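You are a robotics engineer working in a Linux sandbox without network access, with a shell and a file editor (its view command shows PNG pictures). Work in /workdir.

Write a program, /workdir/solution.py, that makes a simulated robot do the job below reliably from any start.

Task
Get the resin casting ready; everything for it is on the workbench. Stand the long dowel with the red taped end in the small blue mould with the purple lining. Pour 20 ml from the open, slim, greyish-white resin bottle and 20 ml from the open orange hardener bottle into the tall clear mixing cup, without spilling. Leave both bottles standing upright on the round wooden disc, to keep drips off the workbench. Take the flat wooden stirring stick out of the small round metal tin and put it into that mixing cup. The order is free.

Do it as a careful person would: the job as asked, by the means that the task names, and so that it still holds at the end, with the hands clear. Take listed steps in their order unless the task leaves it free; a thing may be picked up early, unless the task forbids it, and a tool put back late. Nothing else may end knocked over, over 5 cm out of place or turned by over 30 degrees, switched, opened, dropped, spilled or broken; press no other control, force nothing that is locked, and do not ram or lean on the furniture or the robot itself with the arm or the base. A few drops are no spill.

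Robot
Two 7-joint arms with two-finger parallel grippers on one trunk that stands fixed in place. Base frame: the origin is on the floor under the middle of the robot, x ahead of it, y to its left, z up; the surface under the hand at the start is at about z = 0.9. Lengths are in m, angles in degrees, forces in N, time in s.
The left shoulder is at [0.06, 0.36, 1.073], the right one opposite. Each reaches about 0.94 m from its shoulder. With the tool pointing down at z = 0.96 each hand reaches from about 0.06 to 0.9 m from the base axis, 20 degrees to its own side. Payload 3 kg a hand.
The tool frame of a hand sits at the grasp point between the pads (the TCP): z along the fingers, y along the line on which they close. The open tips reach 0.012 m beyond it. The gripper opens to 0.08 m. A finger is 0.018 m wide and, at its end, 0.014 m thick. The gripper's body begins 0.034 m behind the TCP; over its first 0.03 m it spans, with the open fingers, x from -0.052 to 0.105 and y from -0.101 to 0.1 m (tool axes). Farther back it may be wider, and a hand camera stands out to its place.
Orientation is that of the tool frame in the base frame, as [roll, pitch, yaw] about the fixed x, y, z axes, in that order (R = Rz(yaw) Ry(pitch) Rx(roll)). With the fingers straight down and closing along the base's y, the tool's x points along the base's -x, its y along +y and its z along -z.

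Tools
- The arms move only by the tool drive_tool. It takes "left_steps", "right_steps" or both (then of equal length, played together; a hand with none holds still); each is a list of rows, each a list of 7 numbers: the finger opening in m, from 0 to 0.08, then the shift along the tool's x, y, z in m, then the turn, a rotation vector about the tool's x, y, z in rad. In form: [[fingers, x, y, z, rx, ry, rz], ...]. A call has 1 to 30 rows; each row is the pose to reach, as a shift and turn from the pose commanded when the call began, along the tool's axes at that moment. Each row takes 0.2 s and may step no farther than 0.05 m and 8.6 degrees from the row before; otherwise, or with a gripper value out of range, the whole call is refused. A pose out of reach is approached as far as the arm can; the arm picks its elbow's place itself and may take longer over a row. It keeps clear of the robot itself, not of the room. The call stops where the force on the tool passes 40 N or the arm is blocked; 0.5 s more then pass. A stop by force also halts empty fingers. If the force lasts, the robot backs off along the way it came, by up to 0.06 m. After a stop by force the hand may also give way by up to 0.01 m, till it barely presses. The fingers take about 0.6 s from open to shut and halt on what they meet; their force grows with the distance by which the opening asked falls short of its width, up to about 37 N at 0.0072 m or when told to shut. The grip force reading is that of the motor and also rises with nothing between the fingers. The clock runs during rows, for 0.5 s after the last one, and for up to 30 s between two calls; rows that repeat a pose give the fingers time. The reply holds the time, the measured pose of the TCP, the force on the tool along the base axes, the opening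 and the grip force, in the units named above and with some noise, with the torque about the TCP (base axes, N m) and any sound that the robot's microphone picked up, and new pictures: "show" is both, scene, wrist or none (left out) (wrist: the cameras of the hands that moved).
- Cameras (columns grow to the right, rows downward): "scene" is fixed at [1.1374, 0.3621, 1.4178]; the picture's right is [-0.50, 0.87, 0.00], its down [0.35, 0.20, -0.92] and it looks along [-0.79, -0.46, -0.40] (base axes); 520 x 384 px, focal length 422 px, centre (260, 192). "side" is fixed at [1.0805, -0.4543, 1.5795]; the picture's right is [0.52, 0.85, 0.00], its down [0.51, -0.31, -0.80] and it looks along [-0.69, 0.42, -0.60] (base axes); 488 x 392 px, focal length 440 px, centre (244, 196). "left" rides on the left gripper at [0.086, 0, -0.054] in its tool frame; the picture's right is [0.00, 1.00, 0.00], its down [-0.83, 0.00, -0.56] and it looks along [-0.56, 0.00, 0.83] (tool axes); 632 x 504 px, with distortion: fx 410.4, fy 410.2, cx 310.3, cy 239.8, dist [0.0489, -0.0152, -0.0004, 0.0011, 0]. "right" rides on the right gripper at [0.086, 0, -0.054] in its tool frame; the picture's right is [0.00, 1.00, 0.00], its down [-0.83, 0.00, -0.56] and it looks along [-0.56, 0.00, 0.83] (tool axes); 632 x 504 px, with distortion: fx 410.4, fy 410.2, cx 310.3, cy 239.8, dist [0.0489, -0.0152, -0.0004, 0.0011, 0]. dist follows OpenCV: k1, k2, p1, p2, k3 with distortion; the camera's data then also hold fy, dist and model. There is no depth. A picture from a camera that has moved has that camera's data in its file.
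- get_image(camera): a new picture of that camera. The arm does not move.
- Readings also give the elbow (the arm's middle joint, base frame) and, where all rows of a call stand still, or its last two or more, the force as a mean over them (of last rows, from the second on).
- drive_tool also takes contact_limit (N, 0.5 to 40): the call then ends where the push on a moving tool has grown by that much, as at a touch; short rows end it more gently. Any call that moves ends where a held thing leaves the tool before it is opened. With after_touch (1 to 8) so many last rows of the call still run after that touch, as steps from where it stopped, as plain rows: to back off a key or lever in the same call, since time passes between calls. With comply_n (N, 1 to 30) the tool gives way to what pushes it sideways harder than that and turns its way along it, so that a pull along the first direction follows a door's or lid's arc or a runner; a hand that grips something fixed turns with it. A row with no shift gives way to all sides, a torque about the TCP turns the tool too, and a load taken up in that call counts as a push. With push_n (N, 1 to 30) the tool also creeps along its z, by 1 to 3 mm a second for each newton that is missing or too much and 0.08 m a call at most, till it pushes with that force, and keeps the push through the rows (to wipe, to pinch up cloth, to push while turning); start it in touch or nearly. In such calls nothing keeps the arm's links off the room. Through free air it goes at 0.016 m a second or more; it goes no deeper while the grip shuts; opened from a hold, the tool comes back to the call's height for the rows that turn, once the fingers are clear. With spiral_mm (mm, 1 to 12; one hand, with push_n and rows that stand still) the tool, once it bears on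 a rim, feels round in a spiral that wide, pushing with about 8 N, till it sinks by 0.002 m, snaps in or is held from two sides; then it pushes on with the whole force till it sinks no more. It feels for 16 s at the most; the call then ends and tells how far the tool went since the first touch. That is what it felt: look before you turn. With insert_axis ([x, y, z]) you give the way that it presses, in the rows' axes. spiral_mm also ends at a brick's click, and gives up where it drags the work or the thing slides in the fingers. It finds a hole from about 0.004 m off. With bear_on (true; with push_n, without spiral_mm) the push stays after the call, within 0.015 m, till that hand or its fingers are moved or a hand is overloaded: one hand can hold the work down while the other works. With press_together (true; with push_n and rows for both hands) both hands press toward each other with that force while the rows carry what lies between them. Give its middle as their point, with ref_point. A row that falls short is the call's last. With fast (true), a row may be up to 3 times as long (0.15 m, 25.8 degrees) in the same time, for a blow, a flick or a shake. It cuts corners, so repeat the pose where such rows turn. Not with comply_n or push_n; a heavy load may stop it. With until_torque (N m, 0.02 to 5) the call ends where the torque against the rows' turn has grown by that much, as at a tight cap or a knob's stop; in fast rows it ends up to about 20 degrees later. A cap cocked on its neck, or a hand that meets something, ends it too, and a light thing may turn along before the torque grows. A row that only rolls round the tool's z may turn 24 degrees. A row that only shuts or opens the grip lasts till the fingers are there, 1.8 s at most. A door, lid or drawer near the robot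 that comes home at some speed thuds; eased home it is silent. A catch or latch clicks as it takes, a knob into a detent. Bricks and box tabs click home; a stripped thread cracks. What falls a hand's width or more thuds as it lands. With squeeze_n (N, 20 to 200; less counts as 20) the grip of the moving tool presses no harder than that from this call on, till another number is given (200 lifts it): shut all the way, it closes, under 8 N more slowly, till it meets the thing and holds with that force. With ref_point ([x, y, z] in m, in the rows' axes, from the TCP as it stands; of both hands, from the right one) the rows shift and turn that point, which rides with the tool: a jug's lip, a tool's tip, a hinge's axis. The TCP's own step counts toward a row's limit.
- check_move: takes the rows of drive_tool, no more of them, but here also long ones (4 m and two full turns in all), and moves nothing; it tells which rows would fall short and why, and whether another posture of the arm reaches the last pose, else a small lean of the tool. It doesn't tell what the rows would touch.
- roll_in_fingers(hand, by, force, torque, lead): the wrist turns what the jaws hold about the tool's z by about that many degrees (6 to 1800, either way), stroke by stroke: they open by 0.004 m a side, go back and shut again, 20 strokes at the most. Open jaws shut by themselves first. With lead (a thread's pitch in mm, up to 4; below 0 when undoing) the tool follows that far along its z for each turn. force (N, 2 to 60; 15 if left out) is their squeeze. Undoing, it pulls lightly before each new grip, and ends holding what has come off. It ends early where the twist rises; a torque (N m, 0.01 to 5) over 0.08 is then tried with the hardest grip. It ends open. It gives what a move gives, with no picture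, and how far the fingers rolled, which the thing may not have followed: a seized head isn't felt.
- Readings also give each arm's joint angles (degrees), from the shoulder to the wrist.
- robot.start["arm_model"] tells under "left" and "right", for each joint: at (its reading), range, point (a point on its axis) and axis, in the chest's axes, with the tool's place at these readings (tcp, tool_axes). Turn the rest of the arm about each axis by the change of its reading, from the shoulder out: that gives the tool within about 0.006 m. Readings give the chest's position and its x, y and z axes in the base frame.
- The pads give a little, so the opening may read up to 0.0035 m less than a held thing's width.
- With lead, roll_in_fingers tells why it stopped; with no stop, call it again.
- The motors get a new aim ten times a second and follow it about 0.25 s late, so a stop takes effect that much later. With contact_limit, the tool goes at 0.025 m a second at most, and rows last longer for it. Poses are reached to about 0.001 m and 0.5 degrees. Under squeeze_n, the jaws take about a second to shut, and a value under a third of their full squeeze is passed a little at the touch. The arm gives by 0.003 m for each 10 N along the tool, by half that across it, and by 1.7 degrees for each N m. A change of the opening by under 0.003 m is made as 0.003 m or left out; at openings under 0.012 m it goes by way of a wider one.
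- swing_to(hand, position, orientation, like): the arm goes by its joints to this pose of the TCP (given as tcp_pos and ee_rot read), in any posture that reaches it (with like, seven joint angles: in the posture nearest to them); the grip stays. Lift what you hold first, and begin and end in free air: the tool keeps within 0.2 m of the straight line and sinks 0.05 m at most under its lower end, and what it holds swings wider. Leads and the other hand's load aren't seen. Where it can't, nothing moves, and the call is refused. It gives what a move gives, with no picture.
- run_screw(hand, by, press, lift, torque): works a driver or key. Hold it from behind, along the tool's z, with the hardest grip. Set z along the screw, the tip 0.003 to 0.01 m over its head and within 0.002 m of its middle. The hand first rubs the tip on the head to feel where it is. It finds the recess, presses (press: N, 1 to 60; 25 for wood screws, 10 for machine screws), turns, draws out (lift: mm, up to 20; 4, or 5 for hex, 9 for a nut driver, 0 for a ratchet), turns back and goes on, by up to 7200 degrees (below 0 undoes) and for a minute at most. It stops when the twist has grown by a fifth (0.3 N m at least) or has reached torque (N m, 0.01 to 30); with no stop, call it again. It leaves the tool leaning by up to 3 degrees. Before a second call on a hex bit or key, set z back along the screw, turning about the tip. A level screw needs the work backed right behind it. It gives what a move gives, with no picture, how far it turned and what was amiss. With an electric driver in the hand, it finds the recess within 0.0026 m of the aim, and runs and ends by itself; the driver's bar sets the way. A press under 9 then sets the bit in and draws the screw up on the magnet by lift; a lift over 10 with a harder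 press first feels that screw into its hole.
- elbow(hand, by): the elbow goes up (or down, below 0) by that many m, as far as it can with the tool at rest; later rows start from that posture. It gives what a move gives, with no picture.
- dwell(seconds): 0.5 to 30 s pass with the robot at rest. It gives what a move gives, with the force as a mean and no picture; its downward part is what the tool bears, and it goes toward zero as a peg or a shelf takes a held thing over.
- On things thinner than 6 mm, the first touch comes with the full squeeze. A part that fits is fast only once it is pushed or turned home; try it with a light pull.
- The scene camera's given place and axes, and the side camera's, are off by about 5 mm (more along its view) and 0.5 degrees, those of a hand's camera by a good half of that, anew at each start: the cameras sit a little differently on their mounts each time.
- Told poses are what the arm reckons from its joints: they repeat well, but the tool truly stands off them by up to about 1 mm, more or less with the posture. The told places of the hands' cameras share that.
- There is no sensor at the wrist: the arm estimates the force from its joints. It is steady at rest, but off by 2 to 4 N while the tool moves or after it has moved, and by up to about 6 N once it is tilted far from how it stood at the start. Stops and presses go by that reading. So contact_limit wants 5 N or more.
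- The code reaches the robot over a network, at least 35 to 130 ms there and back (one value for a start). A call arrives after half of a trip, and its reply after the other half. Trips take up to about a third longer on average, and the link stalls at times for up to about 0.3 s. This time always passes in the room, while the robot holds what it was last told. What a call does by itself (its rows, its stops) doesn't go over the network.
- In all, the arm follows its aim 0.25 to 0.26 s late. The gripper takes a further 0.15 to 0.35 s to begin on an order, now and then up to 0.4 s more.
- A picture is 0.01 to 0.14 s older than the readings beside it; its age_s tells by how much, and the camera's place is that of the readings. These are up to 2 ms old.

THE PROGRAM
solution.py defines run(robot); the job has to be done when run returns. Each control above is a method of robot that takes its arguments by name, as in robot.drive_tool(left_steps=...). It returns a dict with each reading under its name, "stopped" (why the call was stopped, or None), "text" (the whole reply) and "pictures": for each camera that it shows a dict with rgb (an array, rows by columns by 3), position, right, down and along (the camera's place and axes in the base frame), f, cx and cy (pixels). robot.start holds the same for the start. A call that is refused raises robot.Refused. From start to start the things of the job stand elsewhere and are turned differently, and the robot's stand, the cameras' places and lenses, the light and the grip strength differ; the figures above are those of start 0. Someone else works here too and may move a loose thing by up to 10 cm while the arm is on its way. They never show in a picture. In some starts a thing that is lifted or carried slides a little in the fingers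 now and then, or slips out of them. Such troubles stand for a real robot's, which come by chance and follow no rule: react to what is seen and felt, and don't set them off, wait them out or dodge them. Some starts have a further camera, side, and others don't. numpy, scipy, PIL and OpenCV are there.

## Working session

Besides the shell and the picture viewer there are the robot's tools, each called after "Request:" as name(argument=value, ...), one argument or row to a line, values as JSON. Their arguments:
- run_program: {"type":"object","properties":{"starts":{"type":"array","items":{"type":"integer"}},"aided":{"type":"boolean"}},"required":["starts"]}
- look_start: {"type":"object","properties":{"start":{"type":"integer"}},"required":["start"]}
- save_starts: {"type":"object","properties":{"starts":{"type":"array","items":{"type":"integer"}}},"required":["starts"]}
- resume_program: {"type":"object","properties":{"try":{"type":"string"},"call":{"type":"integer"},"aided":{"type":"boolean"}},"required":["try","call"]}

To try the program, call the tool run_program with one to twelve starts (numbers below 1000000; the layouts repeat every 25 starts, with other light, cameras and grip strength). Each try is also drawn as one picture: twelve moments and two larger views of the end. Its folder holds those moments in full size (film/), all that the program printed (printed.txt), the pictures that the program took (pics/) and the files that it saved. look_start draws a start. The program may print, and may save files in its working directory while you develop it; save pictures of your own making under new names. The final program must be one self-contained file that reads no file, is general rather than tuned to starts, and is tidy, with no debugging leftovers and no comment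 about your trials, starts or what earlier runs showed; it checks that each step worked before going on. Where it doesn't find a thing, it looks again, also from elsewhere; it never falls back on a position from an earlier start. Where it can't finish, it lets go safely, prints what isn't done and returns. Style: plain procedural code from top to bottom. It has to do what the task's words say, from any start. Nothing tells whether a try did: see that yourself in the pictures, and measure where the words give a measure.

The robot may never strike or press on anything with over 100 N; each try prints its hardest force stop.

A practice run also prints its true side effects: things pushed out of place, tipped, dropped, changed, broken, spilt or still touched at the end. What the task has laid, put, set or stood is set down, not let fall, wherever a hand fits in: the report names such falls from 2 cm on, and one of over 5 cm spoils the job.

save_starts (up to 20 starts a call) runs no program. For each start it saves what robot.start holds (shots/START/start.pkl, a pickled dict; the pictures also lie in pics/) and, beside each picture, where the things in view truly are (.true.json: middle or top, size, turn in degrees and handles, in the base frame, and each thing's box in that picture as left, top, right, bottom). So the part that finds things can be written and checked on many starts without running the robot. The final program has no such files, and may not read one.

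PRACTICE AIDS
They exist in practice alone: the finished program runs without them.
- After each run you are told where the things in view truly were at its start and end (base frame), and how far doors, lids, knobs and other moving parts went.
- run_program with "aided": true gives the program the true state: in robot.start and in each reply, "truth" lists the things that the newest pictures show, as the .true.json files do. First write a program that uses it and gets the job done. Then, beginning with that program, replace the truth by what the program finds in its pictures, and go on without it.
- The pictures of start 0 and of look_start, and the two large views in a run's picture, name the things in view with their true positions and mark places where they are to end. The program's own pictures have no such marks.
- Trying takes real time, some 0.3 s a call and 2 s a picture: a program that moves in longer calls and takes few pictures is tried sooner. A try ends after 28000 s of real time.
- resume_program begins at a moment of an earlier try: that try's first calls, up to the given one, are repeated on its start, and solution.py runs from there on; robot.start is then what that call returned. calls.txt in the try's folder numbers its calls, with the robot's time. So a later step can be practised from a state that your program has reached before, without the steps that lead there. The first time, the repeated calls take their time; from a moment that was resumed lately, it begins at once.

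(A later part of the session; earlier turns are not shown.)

View /tmp/t.png

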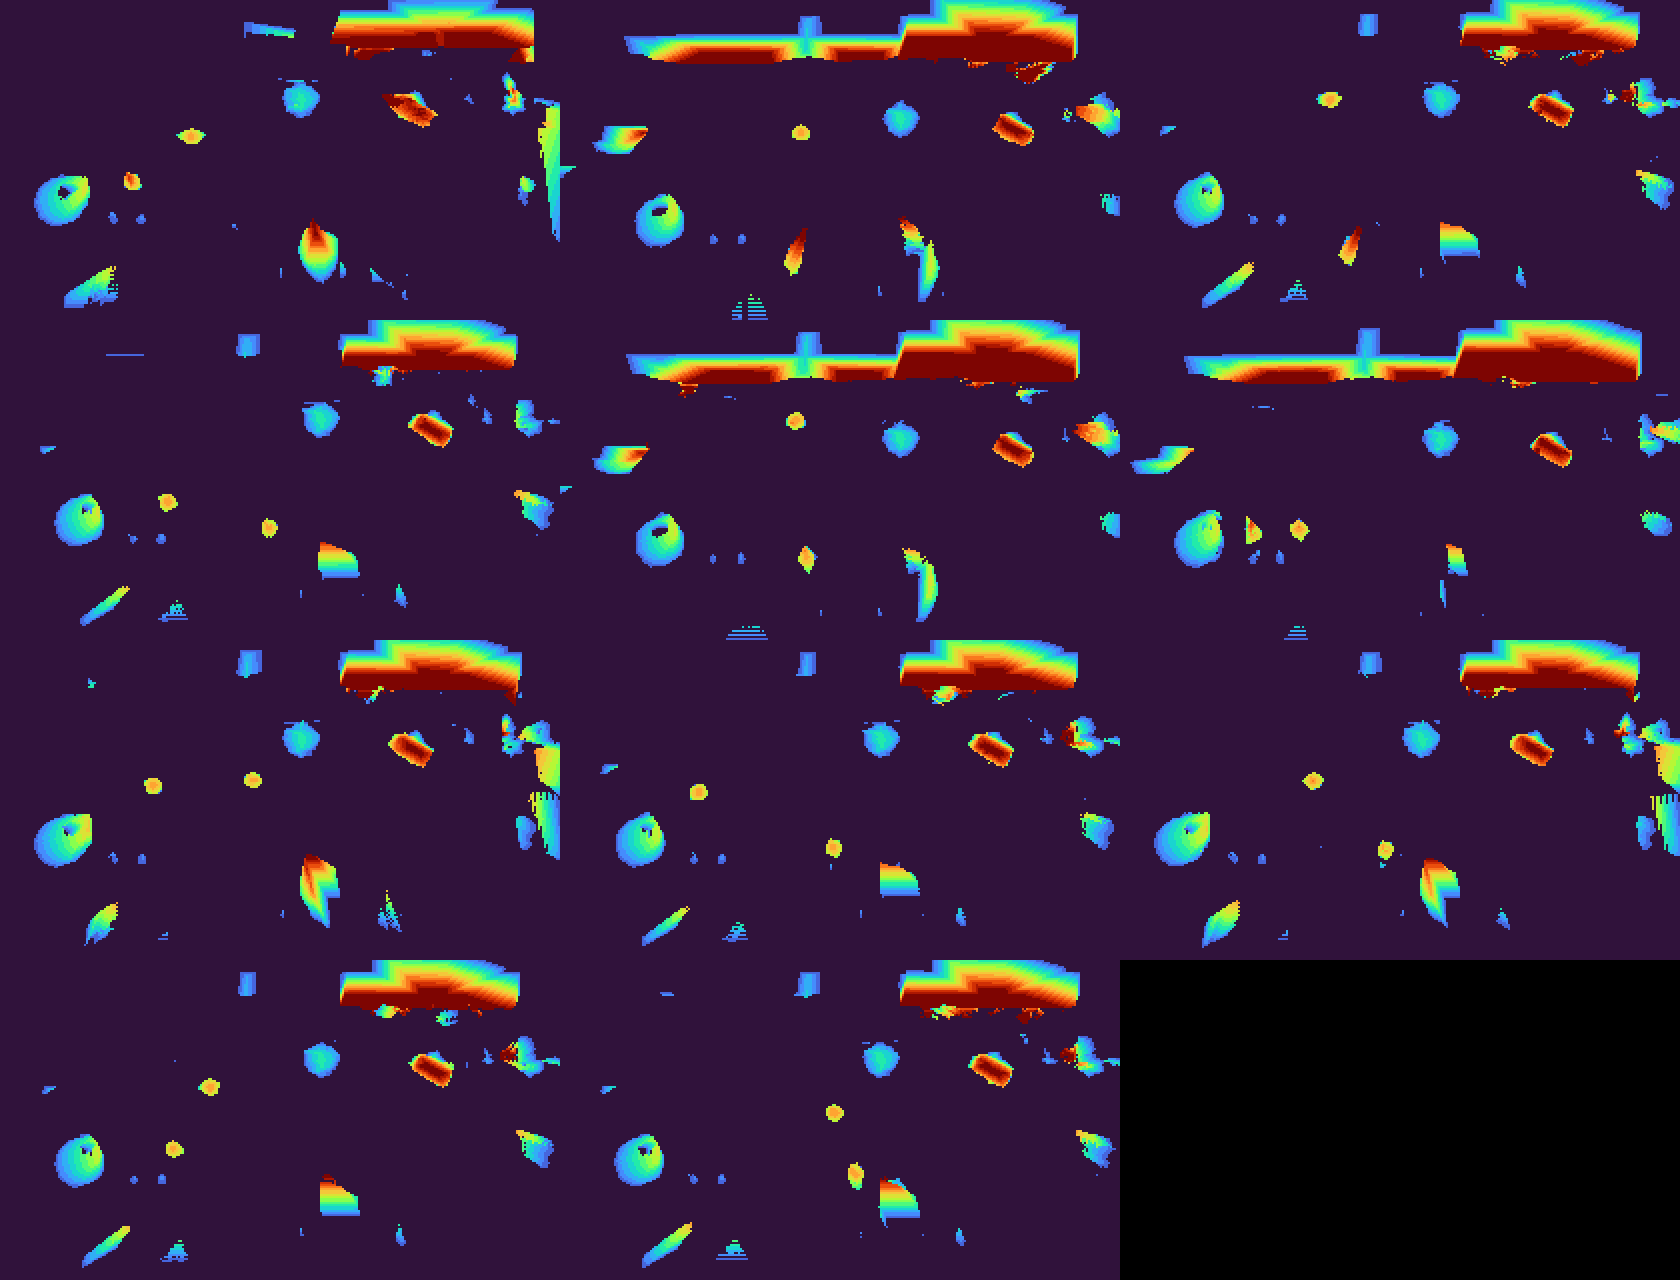

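```bash
cd /workdir && ls -la . src dev && cat src/p1_base.py src/p2_camera.py
```

```text
.:
total 56
drwxr-xr-x  8 agent agent 4096 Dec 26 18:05 .
drwxr-xr-x 22 root  root  4096 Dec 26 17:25 ..
-rw-r--r--  1 agent agent 1049 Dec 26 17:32 crops.py
drwxr-xr-x  2 agent agent 4096 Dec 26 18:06 dev
-rw-r--r--  1 agent agent  804 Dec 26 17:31 lay.py
-rw-r--r--  1 agent agent  519 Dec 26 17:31 mont.py
drwxr-xr-x  2 agent agent 4096 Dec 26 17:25 pics
drwxr-xr-x 20 agent agent 4096 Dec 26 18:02 runs
drwxr-xr-x 17 agent agent 4096 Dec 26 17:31 shots
-rw-r--r--  1 agent agent 4393 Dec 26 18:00 solution.py
drwxr-xr-x  2 agent agent 4096 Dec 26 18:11 src
drwxr-xr-x  3 agent agent 4096 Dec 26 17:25 start0

dev:
total 88
drwxr-xr-x 2 agent agent 4096 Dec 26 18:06 .
drwxr-xr-x 8 agent agent 4096 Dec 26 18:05 ..
-rw-r--r-- 1 agent agent 3856 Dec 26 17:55 base.py
-rw-r--r-- 1 agent agent  293 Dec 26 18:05 cache_007_start3.pkl
-rw-r--r-- 1 agent agent  293 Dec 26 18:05 cache_008_start1.pkl
-rw-r--r-- 1 agent agent  293 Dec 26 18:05 cache_008_start10.pkl
-rw-r--r-- 1 agent agent  293 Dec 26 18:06 cache_008_start11.pkl
-rw-r--r-- 1 agent agent  293 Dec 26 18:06 cache_008_start13.pkl
-rw-r--r-- 1 agent agent  293 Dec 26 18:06 cache_008_start14.pkl
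-rw-r--r-- 1 agent agent  293 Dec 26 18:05 cache_008_start4.pkl
-rw-r--r-- 1 agent agent  293 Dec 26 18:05 cache_008_start5.pkl
-rw-r--r-- 1 agent agent  293 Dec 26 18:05 cache_008_start6.pkl
-rw-r--r-- 1 agent agent  293 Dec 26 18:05 cache_008_start8.pkl
-rw-r--r-- 1 agent agent  293 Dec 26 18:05 cache_008_start9.pkl
-rw-r--r-- 1 agent agent  769 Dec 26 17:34 e1.py
-rw-r--r-- 1 agent agent 1420 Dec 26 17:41 e2.py
-rw-r--r-- 1 agent agent 2331 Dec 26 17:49 e3.py
-rw-r--r-- 1 agent agent 1180 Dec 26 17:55 e4.py
-rw-r--r-- 1 agent agent  537 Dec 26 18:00 e5.py
-rw-r--r-- 1 agent agent 1770 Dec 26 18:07 off.py
-rw-r--r-- 1 agent agent  403 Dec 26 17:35 tile.py
-rw-r--r-- 1 agent agent  561 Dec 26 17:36 vis.py

src:
total 36
drwxr-xr-x 2 agent agent  4096 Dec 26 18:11 .
drwxr-xr-x 8 agent agent  4096 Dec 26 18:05 ..
-rw-r--r-- 1 agent agent  2016 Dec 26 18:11 p1_base.py
-rw-r--r-- 1 agent agent  6130 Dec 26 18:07 p2_camera.py
-rw-r--r-- 1 agent agent 14596 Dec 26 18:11 p3_find.py
"""Get the resin casting ready.

The hand cameras survey the workbench. The right arm pours from both bottles and stands them on the disc,
then the left arm puts the stirring stick into the mixing cup and stands the dowel in the mould.
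Lengths are in m, angles in degrees and volumes in ml, unless a name or a comment says otherwise.
"""
import cv2
import numpy as np
from scipy import ndimage
from scipy.optimize import least_squares
from scipy.spatial.transform import Rotation

BENCH = 0.9
WORK_AREA = (0.15, 0.95, -0.7, 0.7)
CELL = 0.005
UP = np.array([0.0, 0.0, 1.0])

# Sizes of the things. An outline lists (radius, height) of a round thing from its foot to its top.
BOTTLE = np.array([(0.019, 0.0), (0.021, 0.003), (0.021, 0.096), (0.0115, 0.105), (0.0115, 0.1195)])
CUP_RADIUS, CUP_HEIGHT = 0.0375, 0.0945
DISC_RADIUS, DISC_HEIGHT = 0.11, 0.018
TIN_RADIUS, TIN_HEIGHT = 0.027, 0.068
MOULD_RADIUS, MOULD_TOP = 0.024, 0.05
DOWEL_LENGTH, DOWEL_RADIUS, TAPE_LENGTH = 0.24, 0.0035, 0.05
STICK_LENGTH, STICK_WIDTH = 0.114, 0.01


# ---------------------------------------------------------------- geometry

def unit(v):
    v = np.asarray(v, float)
    return v / np.linalg.norm(v, axis=-1, keepdims=True)


def turn(axis, degrees):
    return cv2.Rodrigues(unit(axis) * np.radians(degrees))[0]


def rotvec(matrix):
    return Rotation.from_matrix(matrix).as_rotvec()


def heading(azimuth):
    return np.array([np.cos(np.radians(azimuth)), np.sin(np.radians(azimuth)), 0.0])


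def bearing(v):
    return np.degrees(np.arctan2(v[1], v[0]))


def at_height(xy, z):
    return np.array([xy[0], xy[1], z])


def aim(azimuth, pitch):
    """Tool axes with the fingers along azimuth, pitch below the level; under 90 the camera is underneath."""
    return turn(UP, azimuth) @ turn([0, 1, 0], pitch - 90) @ np.diag([-1.0, 1.0, -1.0])


def circle(centre, radius, count=72):
    a = np.linspace(0, 2 * np.pi, count, endpoint=False)
    return np.asarray(centre) + radius * np.stack([np.cos(a), np.sin(a), 0 * a], -1)


# ---------------------------------------------------------------- pictures

def make_view(picture, hand, opening, mount):
    """A hand camera's picture with its log colours and a mask that leaves out the fingers."""
    rows, cols = np.indices(picture['rgb'].shape[:2])
    f, cx, cy = picture['f'], picture['cx'], picture['cy']
    fingers = (rows > cy + 0.24 * f) & (np.abs(cols - cx) > f * (5 * opening - 0.08))
    view = {'hand': hand, 'rgb': picture['rgb'], 'free': (~fingers).astype(np.float32),
            'log': np.log(cv2.GaussianBlur(picture['rgb'].astype(np.float32), (0, 0), 0.7) + 6),
            'K': np.array([[f, 0, cx], [0, picture.get('fy', f), cy], [0, 0, 1]]),
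            'dist': np.array(picture.get('dist', np.zeros(5)), float),
            'told': (np.array(picture['position']), np.stack([picture[k] for k in ('right', 'down', 'along')], -1))}
    view['eye'], view['axes'] = mounted(view, mount)
    return view


def mounted(view, mount):
    """The camera's place and axes, with the shift and turn by which it sits off its told place."""
    eye, axes = view['told']
    return eye + axes @ mount[:3], axes @ cv2.Rodrigues(mount[3:])[0]


def project(view, points):
    """Pixels of points; those far outside the field of view land outside the picture."""
    p = (np.asarray(points) - view['eye']) @ view['axes']
    z = np.maximum(p[..., 2], 1e-4)
    x, y = np.clip(p[..., 0] / z, -1.3, 1.3), np.clip(p[..., 1] / z, -1.3, 1.3)
    k1, k2, p1, p2, k3 = view['dist']
    r = x * x + y * y
    g = 1 + r * (k1 + r * (k2 + r * k3))
    K = view['K']
    return np.stack([K[0, 2] + K[0, 0] * (x * g + 2 * p1 * x * y + p2 * (r + 2 * x * x)),
                     K[1, 2] + K[1, 1] * (y * g + p1 * (r + 2 * y * y) + 2 * p2 * x * y)], -1).astype(np.float32)


def rays(view, pixels):
    """Directions, in the camera's axes, in which it sees these pixels."""
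    xy = cv2.undistortPoints(np.asarray(pixels, float).reshape(-1, 1, 2), view['K'], view['dist'])[:, 0]
    return np.c_[xy, np.ones(len(xy))]


def on_plane(eye, directions, z):
    return eye + directions * ((z - eye[..., 2]) / directions[:, 2])[:, None]


def sample(image, pixels):
    """The image's values at an array of pixels of any shape; 0 outside the picture."""
    flat = pixels.reshape(-1, pixels.shape[-2], 2)
    values = cv2.remap(image, flat[..., 0], flat[..., 1], cv2.INTER_LINEAR)
    return values.reshape(pixels.shape[:-1] + image.shape[2:])


def level_grid(area, step, z):
    """Points of a level plane over area = (x from, x to, y from, y to); rows go along x."""
    x, y = np.meshgrid(np.arange(area[0], area[1], step), np.arange(area[2], area[3], step), indexing='ij')
    return np.stack([x, y, np.full_like(x, z)], -1).astype(np.float32)


def around(xy, reach):
    return xy[0] - reach, xy[0] + reach, xy[1] - reach, xy[1] + reach


def bench_marks(view):
    """Stains and holes of the bench top: their places, descriptors and viewing rays."""
    grid = level_grid(WORK_AREA, 0.001, BENCH)
    pixels = project(view, grid)
    seen = cv2.erode((sample(view['free'], pixels) > 0.99).astype(np.uint8), np.ones((21, 21)))
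    grey = view['log'].mean(-1)
    detail = sample(grey - cv2.GaussianBlur(grey, (0, 0), 12), pixels)
    points, descriptors = cv2.SIFT_create(600, contrastThreshold=0.03).detectAndCompute(
        np.clip(128 + 300 * detail, 0, 255).astype(np.uint8), seen)
    if len(points) < 2:
        return None
    places = np.array([(WORK_AREA[0] + 0.001 * k.pt[1], WORK_AREA[2] + 0.001 * k.pt[0], BENCH) for k in points])
    return places, descriptors, rays(view, project(view, places))


def calibrate(views):
    """Find how each hand camera sits on its mount, so that all views agree about the bench top."""
    marks = [bench_marks(view) for view in views]
    pairs = []
    for i, a in enumerate(marks):
        for j, b in enumerate(marks[:i]):
            if a is not None and b is not None:
                near = np.linalg.norm(a[0][:, None] - b[0][None], axis=-1) < 0.025
                pairs += [(i, j, a[2][m[0].queryIdx], b[2][m[0].trainIdx])
                          for m in cv2.BFMatcher().knnMatch(a[1], b[1], 1, mask=near.astype(np.uint8))
                          if m and m[0].distance < 200]
    if len(pairs) < 60:
        return {'left': np.zeros(6), 'right': np.zeros(6)}
    first, second, rays_first, rays_second = (np.array(column) for column in zip(*pairs))
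    spread = np.tile([0.003] * 3 + [0.005] * 3, 2)

    def misfit(x):
        poses = [mounted(view, x[:6] if view['hand'] == 'left' else x[6:]) for view in views]
        eyes, axes = (np.array(column) for column in zip(*poses))
        a = on_plane(eyes[first], np.einsum('nij,nj->ni', axes[first], rays_first), BENCH)
        b = on_plane(eyes[second], np.einsum('nij,nj->ni', axes[second], rays_second), BENCH)
        return np.r_[(a - b)[:, :2].ravel(), 0.0005 * x / spread]

    x = np.zeros(12)
    for scale in (0.003, 0.0007):
        x = least_squares(misfit, x, loss='cauchy', f_scale=scale, x_scale=spread).x
    #DEV
    r = np.linalg.norm(misfit(x)[:-12].reshape(-1, 2), axis=1); print('calib', len(r), (r < 0.001).sum(), np.median(r).round(5), (x * 1000).round(1))
    #END
    return {'left': x[:6], 'right': x[6:]}


def bench_colour(views):
    """The bench top's median log colour in these views of one camera."""
    grid = level_grid((0.28, 0.9, -0.5, 0.5), 0.01, BENCH)
    values = []
    for view in views:
        pixels = project(view, grid)
        values.append(sample(view['log'], pixels)[sample(view['free'], pixels) > 0.99])
    return np.median(np.vstack(values), 0)


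def tint(view, bench):
    """Add brightness, red over green and green over blue, all reckoned from the bench top's."""
    colour = view['log'] - bench
    view['light'] = colour.mean(-1)
    view['red'] = colour[..., 0] - colour[..., 1]
    view['yellow'] = colour[..., 1] - colour[..., 2]


def above(value, low, high):
    """Rises from 0 at low to 1 at high."""
    return np.clip((value - low) / (high - low), 0, 1)


def blur(image, sigma):
    return cv2.GaussianBlur(image, (0, 0), sigma)
```

```bash
cd /workdir && cat src/p3_find.py && cat dev/base.py dev/off.py
```

```text
# ---------------------------------------------------------------- finding things

def ring_kernel(radius, step, width):
    """Weights along a ring, and the ring's outward direction along rows and columns."""
    n = int((radius + 3 * width) / step) + 1
    rows, cols = np.mgrid[-n:n + 1, -n:n + 1] * step
    r = np.hypot(rows, cols) + 1e-9
    weight = np.exp(-0.5 * ((r - radius) / width) ** 2)
    return [(weight * k / weight.sum()).astype(np.float32) for k in (1, rows / r, cols / r)]


def ring_mean(image, radius, step, width=None):
    return cv2.filter2D(image, -1, ring_kernel(radius, step, width or 0.7 * step)[0], borderType=cv2.BORDER_CONSTANT)


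def ring_edge(image, seen, radius, step, contrast):
    """From -1 to 1: how much of a ring round each point is an edge with the higher values outside."""
    image = blur(image, 0.7)
    slopes = np.gradient(image)
    size = np.hypot(*slopes) + contrast
    kernels = ring_kernel(radius, step, 0.7 * step)[1:]
    return sum(cv2.filter2D(s * seen / size, -1, k, borderType=cv2.BORDER_CONSTANT) for s, k in zip(slopes, kernels))


def cup_evidence(view, pixels, seen, step):
    """The cup's rim is a thin, bluish line."""
    blue = sample(-view['red'] - view['yellow'], pixels)
    line = np.tanh((blur(blue, 0.0007 / step) - blur(blue, 0.002 / step)) / 0.012) * seen
    inner, rim, outer = (ring_mean(line, CUP_RADIUS + d, step) for d in (-0.003, 0, 0.003))
    return rim - np.maximum(inner, outer)


def disc_evidence(view, pixels, seen, step):
    """The disc's top is lighter than its side and its shadow."""
    return -ring_edge(sample(view['light'], pixels), seen, DISC_RADIUS - 0.001, step, 0.02)


def tin_evidence(view, pixels, seen, step):
    """The tin's mouth is dark and colourless."""
    dark = sample(above(view['light'], -0.8, -1.2) * above(view['yellow'], -0.6, -0.45), pixels) * seen
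    edge = ring_edge(sample(view['light'], pixels), seen, TIN_RADIUS - 0.001, step, 0.05)
    return np.maximum(edge, 0) * ring_mean(dark, 0.017, step, 0.004)


def mould_evidence(view, pixels, seen, step):
    """The mould's lining is a purple ring round a dark hole."""
    purple = sample(above(view['yellow'], -0.5, -0.7) * above(view['red'], -0.05, 0.1), pixels) * seen
    dark = sample(above(view['light'], -0.6, -1.1), pixels) * seen
    ring = ring_mean(purple, 0.0205, step, 0.002) - ring_mean(purple, 0.028, step, 0.002)
    return ring * ring_mean(dark, 0.005, step, 0.003)


RINGS = {'cup': (cup_evidence, (CUP_RADIUS, CUP_HEIGHT), 0.001),
         'disc': (disc_evidence, (DISC_RADIUS, DISC_HEIGHT), 0.0015),
         'tin': (tin_evidence, (TIN_RADIUS, TIN_HEIGHT), 0.001),
         'mould': (mould_evidence, (MOULD_RADIUS, MOULD_TOP - 0.002), 0.001)}


def best_place(total, weight, grid, views):
    """The place with the best evidence over the views that show it, and that evidence."""
    score = total / np.maximum(weight, min(2.5, 0.8 * len(views)))
    place = grid[np.unravel_index(np.argmax(score), score.shape)]
    return at_height(place, BENCH).astype(float), float(score.max())


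def find_ring(name, views, area):
    """The foot of a round thing, found by the ring that its top makes at its own height."""
    evidence, (radius, height), step = RINGS[name]
    grid = level_grid(np.add(area, np.array([-1, 1, -1, 1]) * radius), step, BENCH + height)
    total, weight = np.zeros((2,) + grid.shape[:2])
    for view in views:
        pixels = project(view, grid)
        seen = cv2.erode((sample(view['free'], pixels) > 0.99).astype(np.float32), np.ones((7, 7)))
        if seen.any():
            box = ndimage.find_objects(seen.astype(int))[0]
            total[box] += evidence(view, pixels[box], seen[box], step)
            weight[box] += ring_mean(seen[box], radius, step)
    return best_place(total, weight, grid, views)


def bottle_cue(name, view):
    """From 0 to 1 for each pixel: how much it looks like the lower part of that bottle."""
    red, yellow = view['red'], view['yellow']
    if name == 'resin':
        return above(red, -0.11, -0.18) * above(red, -0.45, -0.35) * above(yellow, -0.12, -0.2) * above(yellow, -0.6, -0.45)
    return above(red, 0.1, 0.22) * above(red, 0.95, 0.75) * above(yellow, -0.15, 0.0)


def find_bottle(name, views, area):
    """The foot of a slim upright column of the bottle's colour, with other colours beside and before it."""
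    grid = level_grid(area, 0.003, BENCH)
    heights = (0.01, 0.03, 0.05, 0.07, 0.09) if name == 'resin' else (0.008, 0.018, 0.028)
    total, weight = np.zeros((2,) + grid.shape[:2])
    for view in views:
        cue = blur(bottle_cue(name, view), 1.0)
        front = unit((view['eye'] - grid) * [1, 1, 0] + 1e-6)
        side = np.cross(front, UP)

        def shade(across, forward, levels):
            return np.mean([sample(cue, project(view, grid + across * side + forward * front + h * UP)) for h in levels], 0)

        seen = np.prod([sample(view['free'], project(view, grid + h * UP)) for h in (heights[0], heights[-1])], 0)
        inside = (shade(0.013, 0, heights) + shade(-0.013, 0, heights) + shade(0, 0.014, heights[:1])) / 3
        outside = (shade(0.028, 0, heights[::2]) + shade(-0.028, 0, heights[::2]) + shade(0, 0.03, [0])) / 3
        total += seen * (inside - 1.2 * outside)
        weight += seen
    return best_place(total, weight, grid, views)


def bottle_outline(foot, axis, eye, radius, heights):
    """Points on the outline of a bottle's body as seen from eye, and the outward direction at each.

    foot and axis may hold many poses. The points go up both sides, then along the front of the foot."""
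    foot, axis = foot[..., None, :], axis[..., None, :]
    offset = eye - foot
    front = offset - (offset * axis).sum(-1, keepdims=True) * axis
    graze = np.arccos(np.minimum(radius / np.linalg.norm(front, axis=-1, keepdims=True), 1))
    front = unit(front)
    side = np.cross(axis, front)
    share = np.r_[np.ones(len(heights)), -np.ones(len(heights)), np.linspace(-0.7, 0.7, 9)][:, None]
    level = np.r_[heights, heights, np.full(9, 0.0012)][:, None]
    on_foot = (np.abs(share) < 1)
    radial = np.cos(share * graze) * front + np.sin(share * graze) * side
    points = foot + level * axis + (radius - 0.0008 * on_foot) * radial
    out = unit(np.cross(np.where(on_foot, np.cross(axis, radial), axis), points - eye))
    return points, out * np.sign((out * (radial - on_foot * axis)).sum(-1, keepdims=True))


def outline_fit(name, view, foot, axis, width):
    """For each point of a bottle's outline: how clear its edge is in the picture, and whether it is in view."""
    if name == 'resin':
        image, radius, heights = -view['red'] - view['yellow'], BOTTLE[1, 0], np.linspace(0.006, 0.07, 12)
    else:
        image, radius, heights = view['red'] + 0.5 * view['yellow'], BOTTLE[1, 0] - 0.0005, np.linspace(0.005, 0.035, 12)
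    points, out = bottle_outline(foot, axis, view['eye'], radius, heights)
    out = out * width * np.linalg.norm(points - view['eye'], axis=-1, keepdims=True) / view['K'][0, 0]
    inner, outer = project(view, points - out), project(view, points + out)
    image = blur(image, 0.5 * width)
    seen = (sample(view['free'], inner) > 0.99) & (sample(view['free'], outer) > 0.99)
    return np.tanh((sample(image, inner) - sample(image, outer)) / 0.25) * seen, seen


def fit_bottle(name, views, foot):
    """Refine a standing bottle's place by its outline."""
    for reach, width in ((0.008, 3.0), (0.002, 1.5)):
        feet = level_grid(around(foot, reach), reach / 6, foot[2]).reshape(-1, 3)
        score = sum(outline_fit(name, view, feet, UP[None], width)[0].mean(-1) for view in views)
        foot = feet[np.argmax(score)].astype(float)
    return foot


def find(name, views, area=WORK_AREA):
    """The foot of one of the round things and how sure that is, from 0 to 1."""
    if name in RINGS:
        return find_ring(name, views, area)
    foot, score = find_bottle(name, views, area)
    return fit_bottle(name, views, foot), score


def strip(view, image, starts, ends, shares, offset):
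    """The image along segments and to either side of them by offset, and which of these points are in view."""
    points = starts[:, None] + shares[:, None] * (ends - starts)[:, None]
    side = offset * unit(np.cross((ends - starts)[:, None], points - view['eye']))
    pixels = [project(view, points + k * side) for k in (0, -1, 1)]
    return *(sample(image, p) for p in pixels), sample(view['free'], pixels[0]) > 0.99


def tape_cue(view):
    return above(view['red'], 0.3, 0.7) * above(view['yellow'], 0.0, -0.15)


def dowel_fit(views, tips, ends):
    """For segments from the taped tip to the bare end: how well the tape and the bare wood show along them."""
    taped = TAPE_LENGTH / DOWEL_LENGTH
    tape, tape_seen, wood, wood_seen = np.zeros((4, len(tips)))
    for view in views:
        red = tape_cue(view)
        mid, left, right, seen = strip(view, red, tips, ends, np.linspace(0.005, taped - 0.005, 10), 0.008)
        beyond = strip(view, red, tips, ends, np.array([-0.02, -0.01, taped + 0.01, taped + 0.02]), 0.008)[0]
        tape += ((mid - np.maximum(left, right) - 0.5 * beyond.mean(-1, keepdims=True)) * seen).mean(-1)
        tape_seen += seen.mean(-1)
        pale = blur(view['light'] - view['red'] - view['yellow'], 1.0)
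        mid, left, right, seen = strip(view, pale, tips, ends, np.linspace(taped + 0.02, 0.99, 24), 0.005)
        wood += (np.tanh((mid - 0.5 * (left + right) - 0.5 * np.abs(left - right)) / 0.3) * seen).mean(-1)
        wood_seen += seen.mean(-1)
    least = min(1.5, 0.8 * len(views))
    return tape / np.maximum(tape_seen, least), wood / np.maximum(wood_seen, least)


def find_dowel(views, area=WORK_AREA):
    """The taped tip and the bare end of the dowel where it lies, and how sure that is."""
    grid = level_grid(area, 0.002, BENCH + DOWEL_RADIUS)
    reds, seens = zip(*[(sample(tape_cue(v), p), sample(v['free'], p)) for v in views for p in [project(v, grid)]])
    labels, count = ndimage.label(np.sum(np.multiply(reds, seens), 0) > 0.3 * np.maximum(np.sum(seens, 0), 1))
    best = (None, None, 0.0)
    for label in range(1, count + 1):
        blob = grid[labels == label]
        if not 25 < len(blob) < 300:
            continue
        ways = np.array([heading(a) for a in np.arange(0, 360, 0.5)])
        tips = blob.mean(0) - 0.5 * TAPE_LENGTH * ways
        k = np.argmax(np.sum(dowel_fit(views, tips, tips + DOWEL_LENGTH * ways), 0))
        tip, way = tips[k], ways[k]
        for reach in (0.006, 0.002):
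            along, near, far = (g.reshape(-1, 1) for g in np.meshgrid(*[np.linspace(-reach, reach, 9)] * 3))
            side = np.cross(UP, way)
            tips, ways = tip + along * way + near * side, unit(DOWEL_LENGTH * way + (far - near) * side)
            tape, wood = dowel_fit(views, tips, tips + DOWEL_LENGTH * ways)
            k = np.argmax(tape + wood)
            tip, way = tips[k], ways[k]
        if min(tape[k], wood[k]) > best[2]:
            best = (tip, tip + DOWEL_LENGTH * way, min(tape[k], wood[k]))
    return best


def stick_fit(views, feet, ways):
    """For sticks that lean with a flat face up: how clear the edges of their upper half are."""
    across = unit(np.cross(ways, UP))[:, None]
    line = feet[:, None] + np.linspace(0.06, STICK_LENGTH - 0.006, 10)[:, None] * ways[:, None]
    tip = (feet + STICK_LENGTH * ways)[:, None]
    edges = np.concatenate([line + 0.5 * STICK_WIDTH * across, line - 0.5 * STICK_WIDTH * across, tip, tip], 1)
    out = np.concatenate([across.repeat(10, 1), -across.repeat(10, 1), ways[:, None].repeat(2, 1)], 1)
    total, weight = np.zeros((2, len(feet)))
    for view in views:
        inner, outer = project(view, edges - 0.0015 * out), project(view, edges + 0.0015 * out)
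        wood = above(sample(view['light'], inner), -1.1, -0.8) * above(sample(view['yellow'], inner), -0.3, -0.2)
        step = np.linalg.norm(sample(view['log'], inner) - sample(view['log'], outer), axis=-1)
        seen = (sample(view['free'], inner) > 0.99) & (sample(view['free'], outer) > 0.99)
        total += (np.tanh(step / 0.25) * wood * seen).mean(-1)
        weight += seen.mean(-1)
    return total / np.maximum(weight, min(1.5, 0.8 * len(views)))


def find_stick(views, tin):
    """The foot and direction of the stick that leans on the tin's rim, and how sure that is."""
    best = np.array([180.0, 0.0, 72.0])
    for spans, counts in (((180, 30, 14), (91, 7, 8)), ((4, 10, 4), (9, 9, 9))):
        tries = np.stack(np.meshgrid(*[b + np.linspace(-s, s, n) for b, s, n in zip(best, spans, counts)]), -1).reshape(-1, 3)
        on_rim, skew, slope = np.radians(np.minimum(tries, [720, 90, 89])).T
        rests = tin + np.stack([np.cos(on_rim), np.sin(on_rim), 0 * slope], -1) * (TIN_RADIUS - 0.003) + TIN_HEIGHT * UP
        ways = np.stack([np.cos(on_rim + skew) * np.cos(slope), np.sin(on_rim + skew) * np.cos(slope), np.sin(slope)], -1)
        feet = rests - ways * (TIN_HEIGHT - 0.004) / ways[:, 2:]
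        score = stick_fit(views, feet, ways) * (np.linalg.norm((feet - tin)[:, :2], axis=1) < TIN_RADIUS)
        k = np.argmax(score)
        best = tries[k]
    return feet[k], ways[k], float(score[k])


def ground_cue(view):
    """The pixels that show the bench top or flat things of wood or blue paper on it."""
    red, yellow, light = view['red'], view['yellow'], view['light']
    wood = (np.abs(red) < 0.13) & (np.abs(yellow) < 0.18) & (light > -0.9)
    glare = (np.abs(red) < 0.12) & (yellow > -0.24) & (yellow < 0) & (light > 0.1)
    paper = (np.abs(red + 0.52) < 0.1) & (np.abs(yellow + 0.47) < 0.1) & (light > -0.4)
    return cv2.morphologyEx((wood | glare | paper).astype(np.float32), cv2.MORPH_OPEN, np.ones((7, 7)))


def clutter_heights(views):
    """A height map of what stands on the bench: a place is empty where some view looks through it onto the ground."""
    grounds = [ground_cue(view) * view['free'] for view in views]
    heights = np.zeros(level_grid(WORK_AREA, CELL, BENCH).shape[:2])
    rising = np.ones(heights.shape, bool)
    for height in np.arange(0.02, 0.17, 0.01):
        grid = level_grid(WORK_AREA, CELL, BENCH + height)
        pixels = [project(view, grid) for view in views]
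        empty = np.max([sample(ground, p) for ground, p in zip(grounds, pixels)], 0) > 0.5
        seen = np.sum([sample(view['free'], p) for view, p in zip(views, pixels)], 0) > 1.5
        filled = seen & ~empty
        heights[filled & rising] = height
        rising = ndimage.binary_dilation(filled & rising, iterations=2)
    return heights

import numpy as np, cv2, json, pickle
from scipy.spatial.transform import Rotation as Rot
np.set_printoptions(precision=4,suppress=True,linewidth=200)
UP=np.array([0,0,1.])
def unit(v): v=np.asarray(v,float); return v/np.linalg.norm(v)
def rot(axis,deg): return Rot.from_rotvec(unit(axis)*np.radians(deg)).as_matrix()
DOWN=np.diag([-1.,1,-1])
def aim(az,pitch,flip=False):
    """fingers point along azimuth az, pitch below the horizontal; camera underneath unless flip"""
    R=rot(UP,az)@rot([0,1,0],pitch-90)@DOWN
    return R@rot(UP,180) if flip else R
CAMP=np.array([0.086,0,-0.054]); CAMR=np.array([[0,1,0],[-0.8264,0,-0.563],[-0.563,0,0.8264]]).T
def cam_pose(eye,target,roll=0,up=UP):
    a=unit(np.array(target)-eye); r=unit(np.cross(a,up)); d=np.cross(a,r)
    C=np.c_[r,d,a]@rot(UP,roll); R=C@CAMR.T
    return np.array(eye)-R@CAMP,R
class B: pass
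def init(robot):
    B.r=robot; B.last=robot.start; B.cmd={}; B.grip={}
    for h in('left','right'):
        B.cmd[h]=meas(h); B.grip[h]=robot.start[h+'_gripper_width']
def meas(h): return np.array(B.last[h+'_tcp_pos']),Rot.from_euler('xyz',B.last[h+'_ee_rot'],degrees=True).as_matrix()
def path(h,poses,v=0.03,w=7,grip=None,**kw):
    if grip is not None: B.grip[h]=grip
    p,R=B.cmd[h]; L=[]
    for q,S in poses:
        q=np.array(q,float); rv=Rot.from_matrix(R.T@S).as_rotvec()
        n=max(1,int(np.ceil(max(np.linalg.norm(q-p)/v,np.degrees(np.linalg.norm(rv))/w))))
        for i in range(1,n+1): L.append((p+(q-p)*i/n,R@Rot.from_rotvec(rv*i/n).as_matrix()))
        p,R=q,S
    for i in range(0,len(L),30):
        p,R=B.cmd[h]
        rows=[[B.grip[h],*(R.T@(q-p)),*Rot.from_matrix(R.T@S).as_rotvec()] for q,S in L[i:i+30]]
        B.last=B.r.drive_tool(**{h+'_steps':[[float(a) for a in r] for r in rows]},**kw)
        B.cmd[h]=L[i:i+30][-1]
        if B.last['stopped']:
            print('STOP',B.last['stopped']); B.cmd[h]=meas(h); return False
    e=np.linalg.norm(meas(h)[0]-B.cmd[h][0])
    if e>0.003: print('off by',e)
    return True
def move(h,p,R=None,**kw): return path(h,[(p,B.cmd[h][1] if R is None else R)],**kw)
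def grip(h,w,n=3,**kw): return path(h,[B.cmd[h]]*n,grip=w,**kw)
def swing(h,p,R,like=None):
    kw={} if like is None else {'like':[float(a) for a in like]}
    B.last=B.r.swing_to(hand=h,position=[float(a) for a in p],orientation=[float(a) for a in Rot.from_matrix(R).as_euler('xyz',degrees=True)],**kw)
    B.cmd[h]=(np.array(p,float),R)
def pic(c):
    B.img=B.r.get_image(camera=c); return B.img['pictures'][c]
def truth(n,rep=None):
    t=(rep or B.r.start)['truth']
    if isinstance(t,dict): t=t['things']
    return [o for o in t if o['name']==n][0]
def rodr(a,t):
    K=np.array([[0,-a[2],a[1]],[a[2],0,-a[0]],[-a[1],a[0],0]]); return np.eye(3)+np.sin(t)*K+(1-np.cos(t))*K@K
def arm(start,h):
    m=start['arm_model'][h]; C=np.array(start['chest axes']).T; c=np.array(start['chest position'])
    return dict(at=np.radians(m['at']),lim=np.radians(m['range']),pt=np.array(m['point'])@C.T+c,ax=np.array([unit(a) for a in m['axis']])@C.T,
      tcp=C@m['tcp']+c,R=Rot.from_matrix(C@np.array(m['tool_axes']).T).as_matrix())
def fk(A,q):
    R=np.eye(3); t=np.zeros(3); P=[];X=[]
    for i in range(7):
        P.append(R@A['pt'][i]+t); X.append(R@A['ax'][i])
        R=R@rodr(A['ax'][i],q[i]-A['at'][i]); t=P[-1]-R@A['pt'][i]
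    return R@A['tcp']+t,R@A['R'],np.array(P),np.array(X)
def ik(A,p,R,q,n=40):
    q=np.array(q,float); lo,hi=A['lim'].T
    for it in range(n):
        t,S,P,X=fk(A,q)
        e=np.r_[p-t,0.3*cv2.Rodrigues(R@S.T)[0].ravel()]
        if np.abs(e).max()<3e-4: return q
        J=np.vstack([np.cross(X,t-P).T,0.3*X.T])
        room=np.minimum(q-lo,hi-q); W=np.clip(room/0.5,0.02,1)
        d=W*(J.T@np.linalg.solve((J*W)@J.T+1e-4*np.eye(6),e))
        q=np.clip(q+d*min(1,0.4/np.abs(d).max()),lo+0.03,hi-0.03)
    return None
import json,glob,pickle,os,sys,time
for f in sorted(glob.glob('/workdir/src/p*.py')): exec(compile(open(f).read(),f,'exec'))
np.set_printoptions(precision=4,suppress=True,linewidth=200)
def loadpic(f):
    p=json.load(open(f.replace('.png','.json')))
    for k in('position','right','down','along','dist'):
        if k in p: p[k]=np.array(p[k],float)
    p['rgb']=cv2.imread(f)[:,:,::-1].copy(); return p
def truth(s):
    T={}
    for f in glob.glob(f'/workdir/shots/{s%25}/pics/*.true.json'):
        for o in json.load(open(f))['things']: T[o['name']]=o
    return T
def survey_views(run,n=12):
    fs=[f for f in sorted(glob.glob(run+'/pics/*.png')) if '000_' not in f][:n]
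    V=[make_view(loadpic(f),f[:-4].split('_')[-1],0.08,np.zeros(6)) for f in fs]
    c=run+'/mount.pkl'; c='/workdir/dev/cache_'+os.path.basename(run)+'.pkl'
    if os.path.exists(c): M=pickle.load(open(c,'rb'))
    else: M=calibrate(V); pickle.dump(M,open(c,'wb'))
    for v in V: v['eye'],v['axes']=mounted(v,M[v['hand']])
    return V,M
RUNS=['/workdir/runs/007_start3']+[f'/workdir/runs/008_start{s}' for s in(1,4,5,6,8,9,10,11,13,14)]
def sno(run): return int(run.split('start')[-1])
def save(im,f='/tmp/t.png'):
    im=np.clip(im,0,255).astype(np.uint8); cv2.imwrite(f,im[:,:,::-1] if im.ndim==3 else im)
def tile(ims,n):
    ims=list(ims)
    while len(ims)%n: ims.append(ims[0]*0)
    return np.vstack([np.hstack(ims[i:i+n]) for i in range(0,len(ims),n)])
NAMES={'cup':'mixing cup','disc':'round table top','tin':'stick tin','mould':'silicone mould','resin':'resin bottle','hardener':'hardener bottle'}
def tinted(run):
    V,M=survey_views(run)
    Bc={h:bench_colour([v for v in V if v['hand']==h]) for h in('left','right')}
    for v in V: tint(v,Bc[v['hand']])
    return V,M,Bc
```

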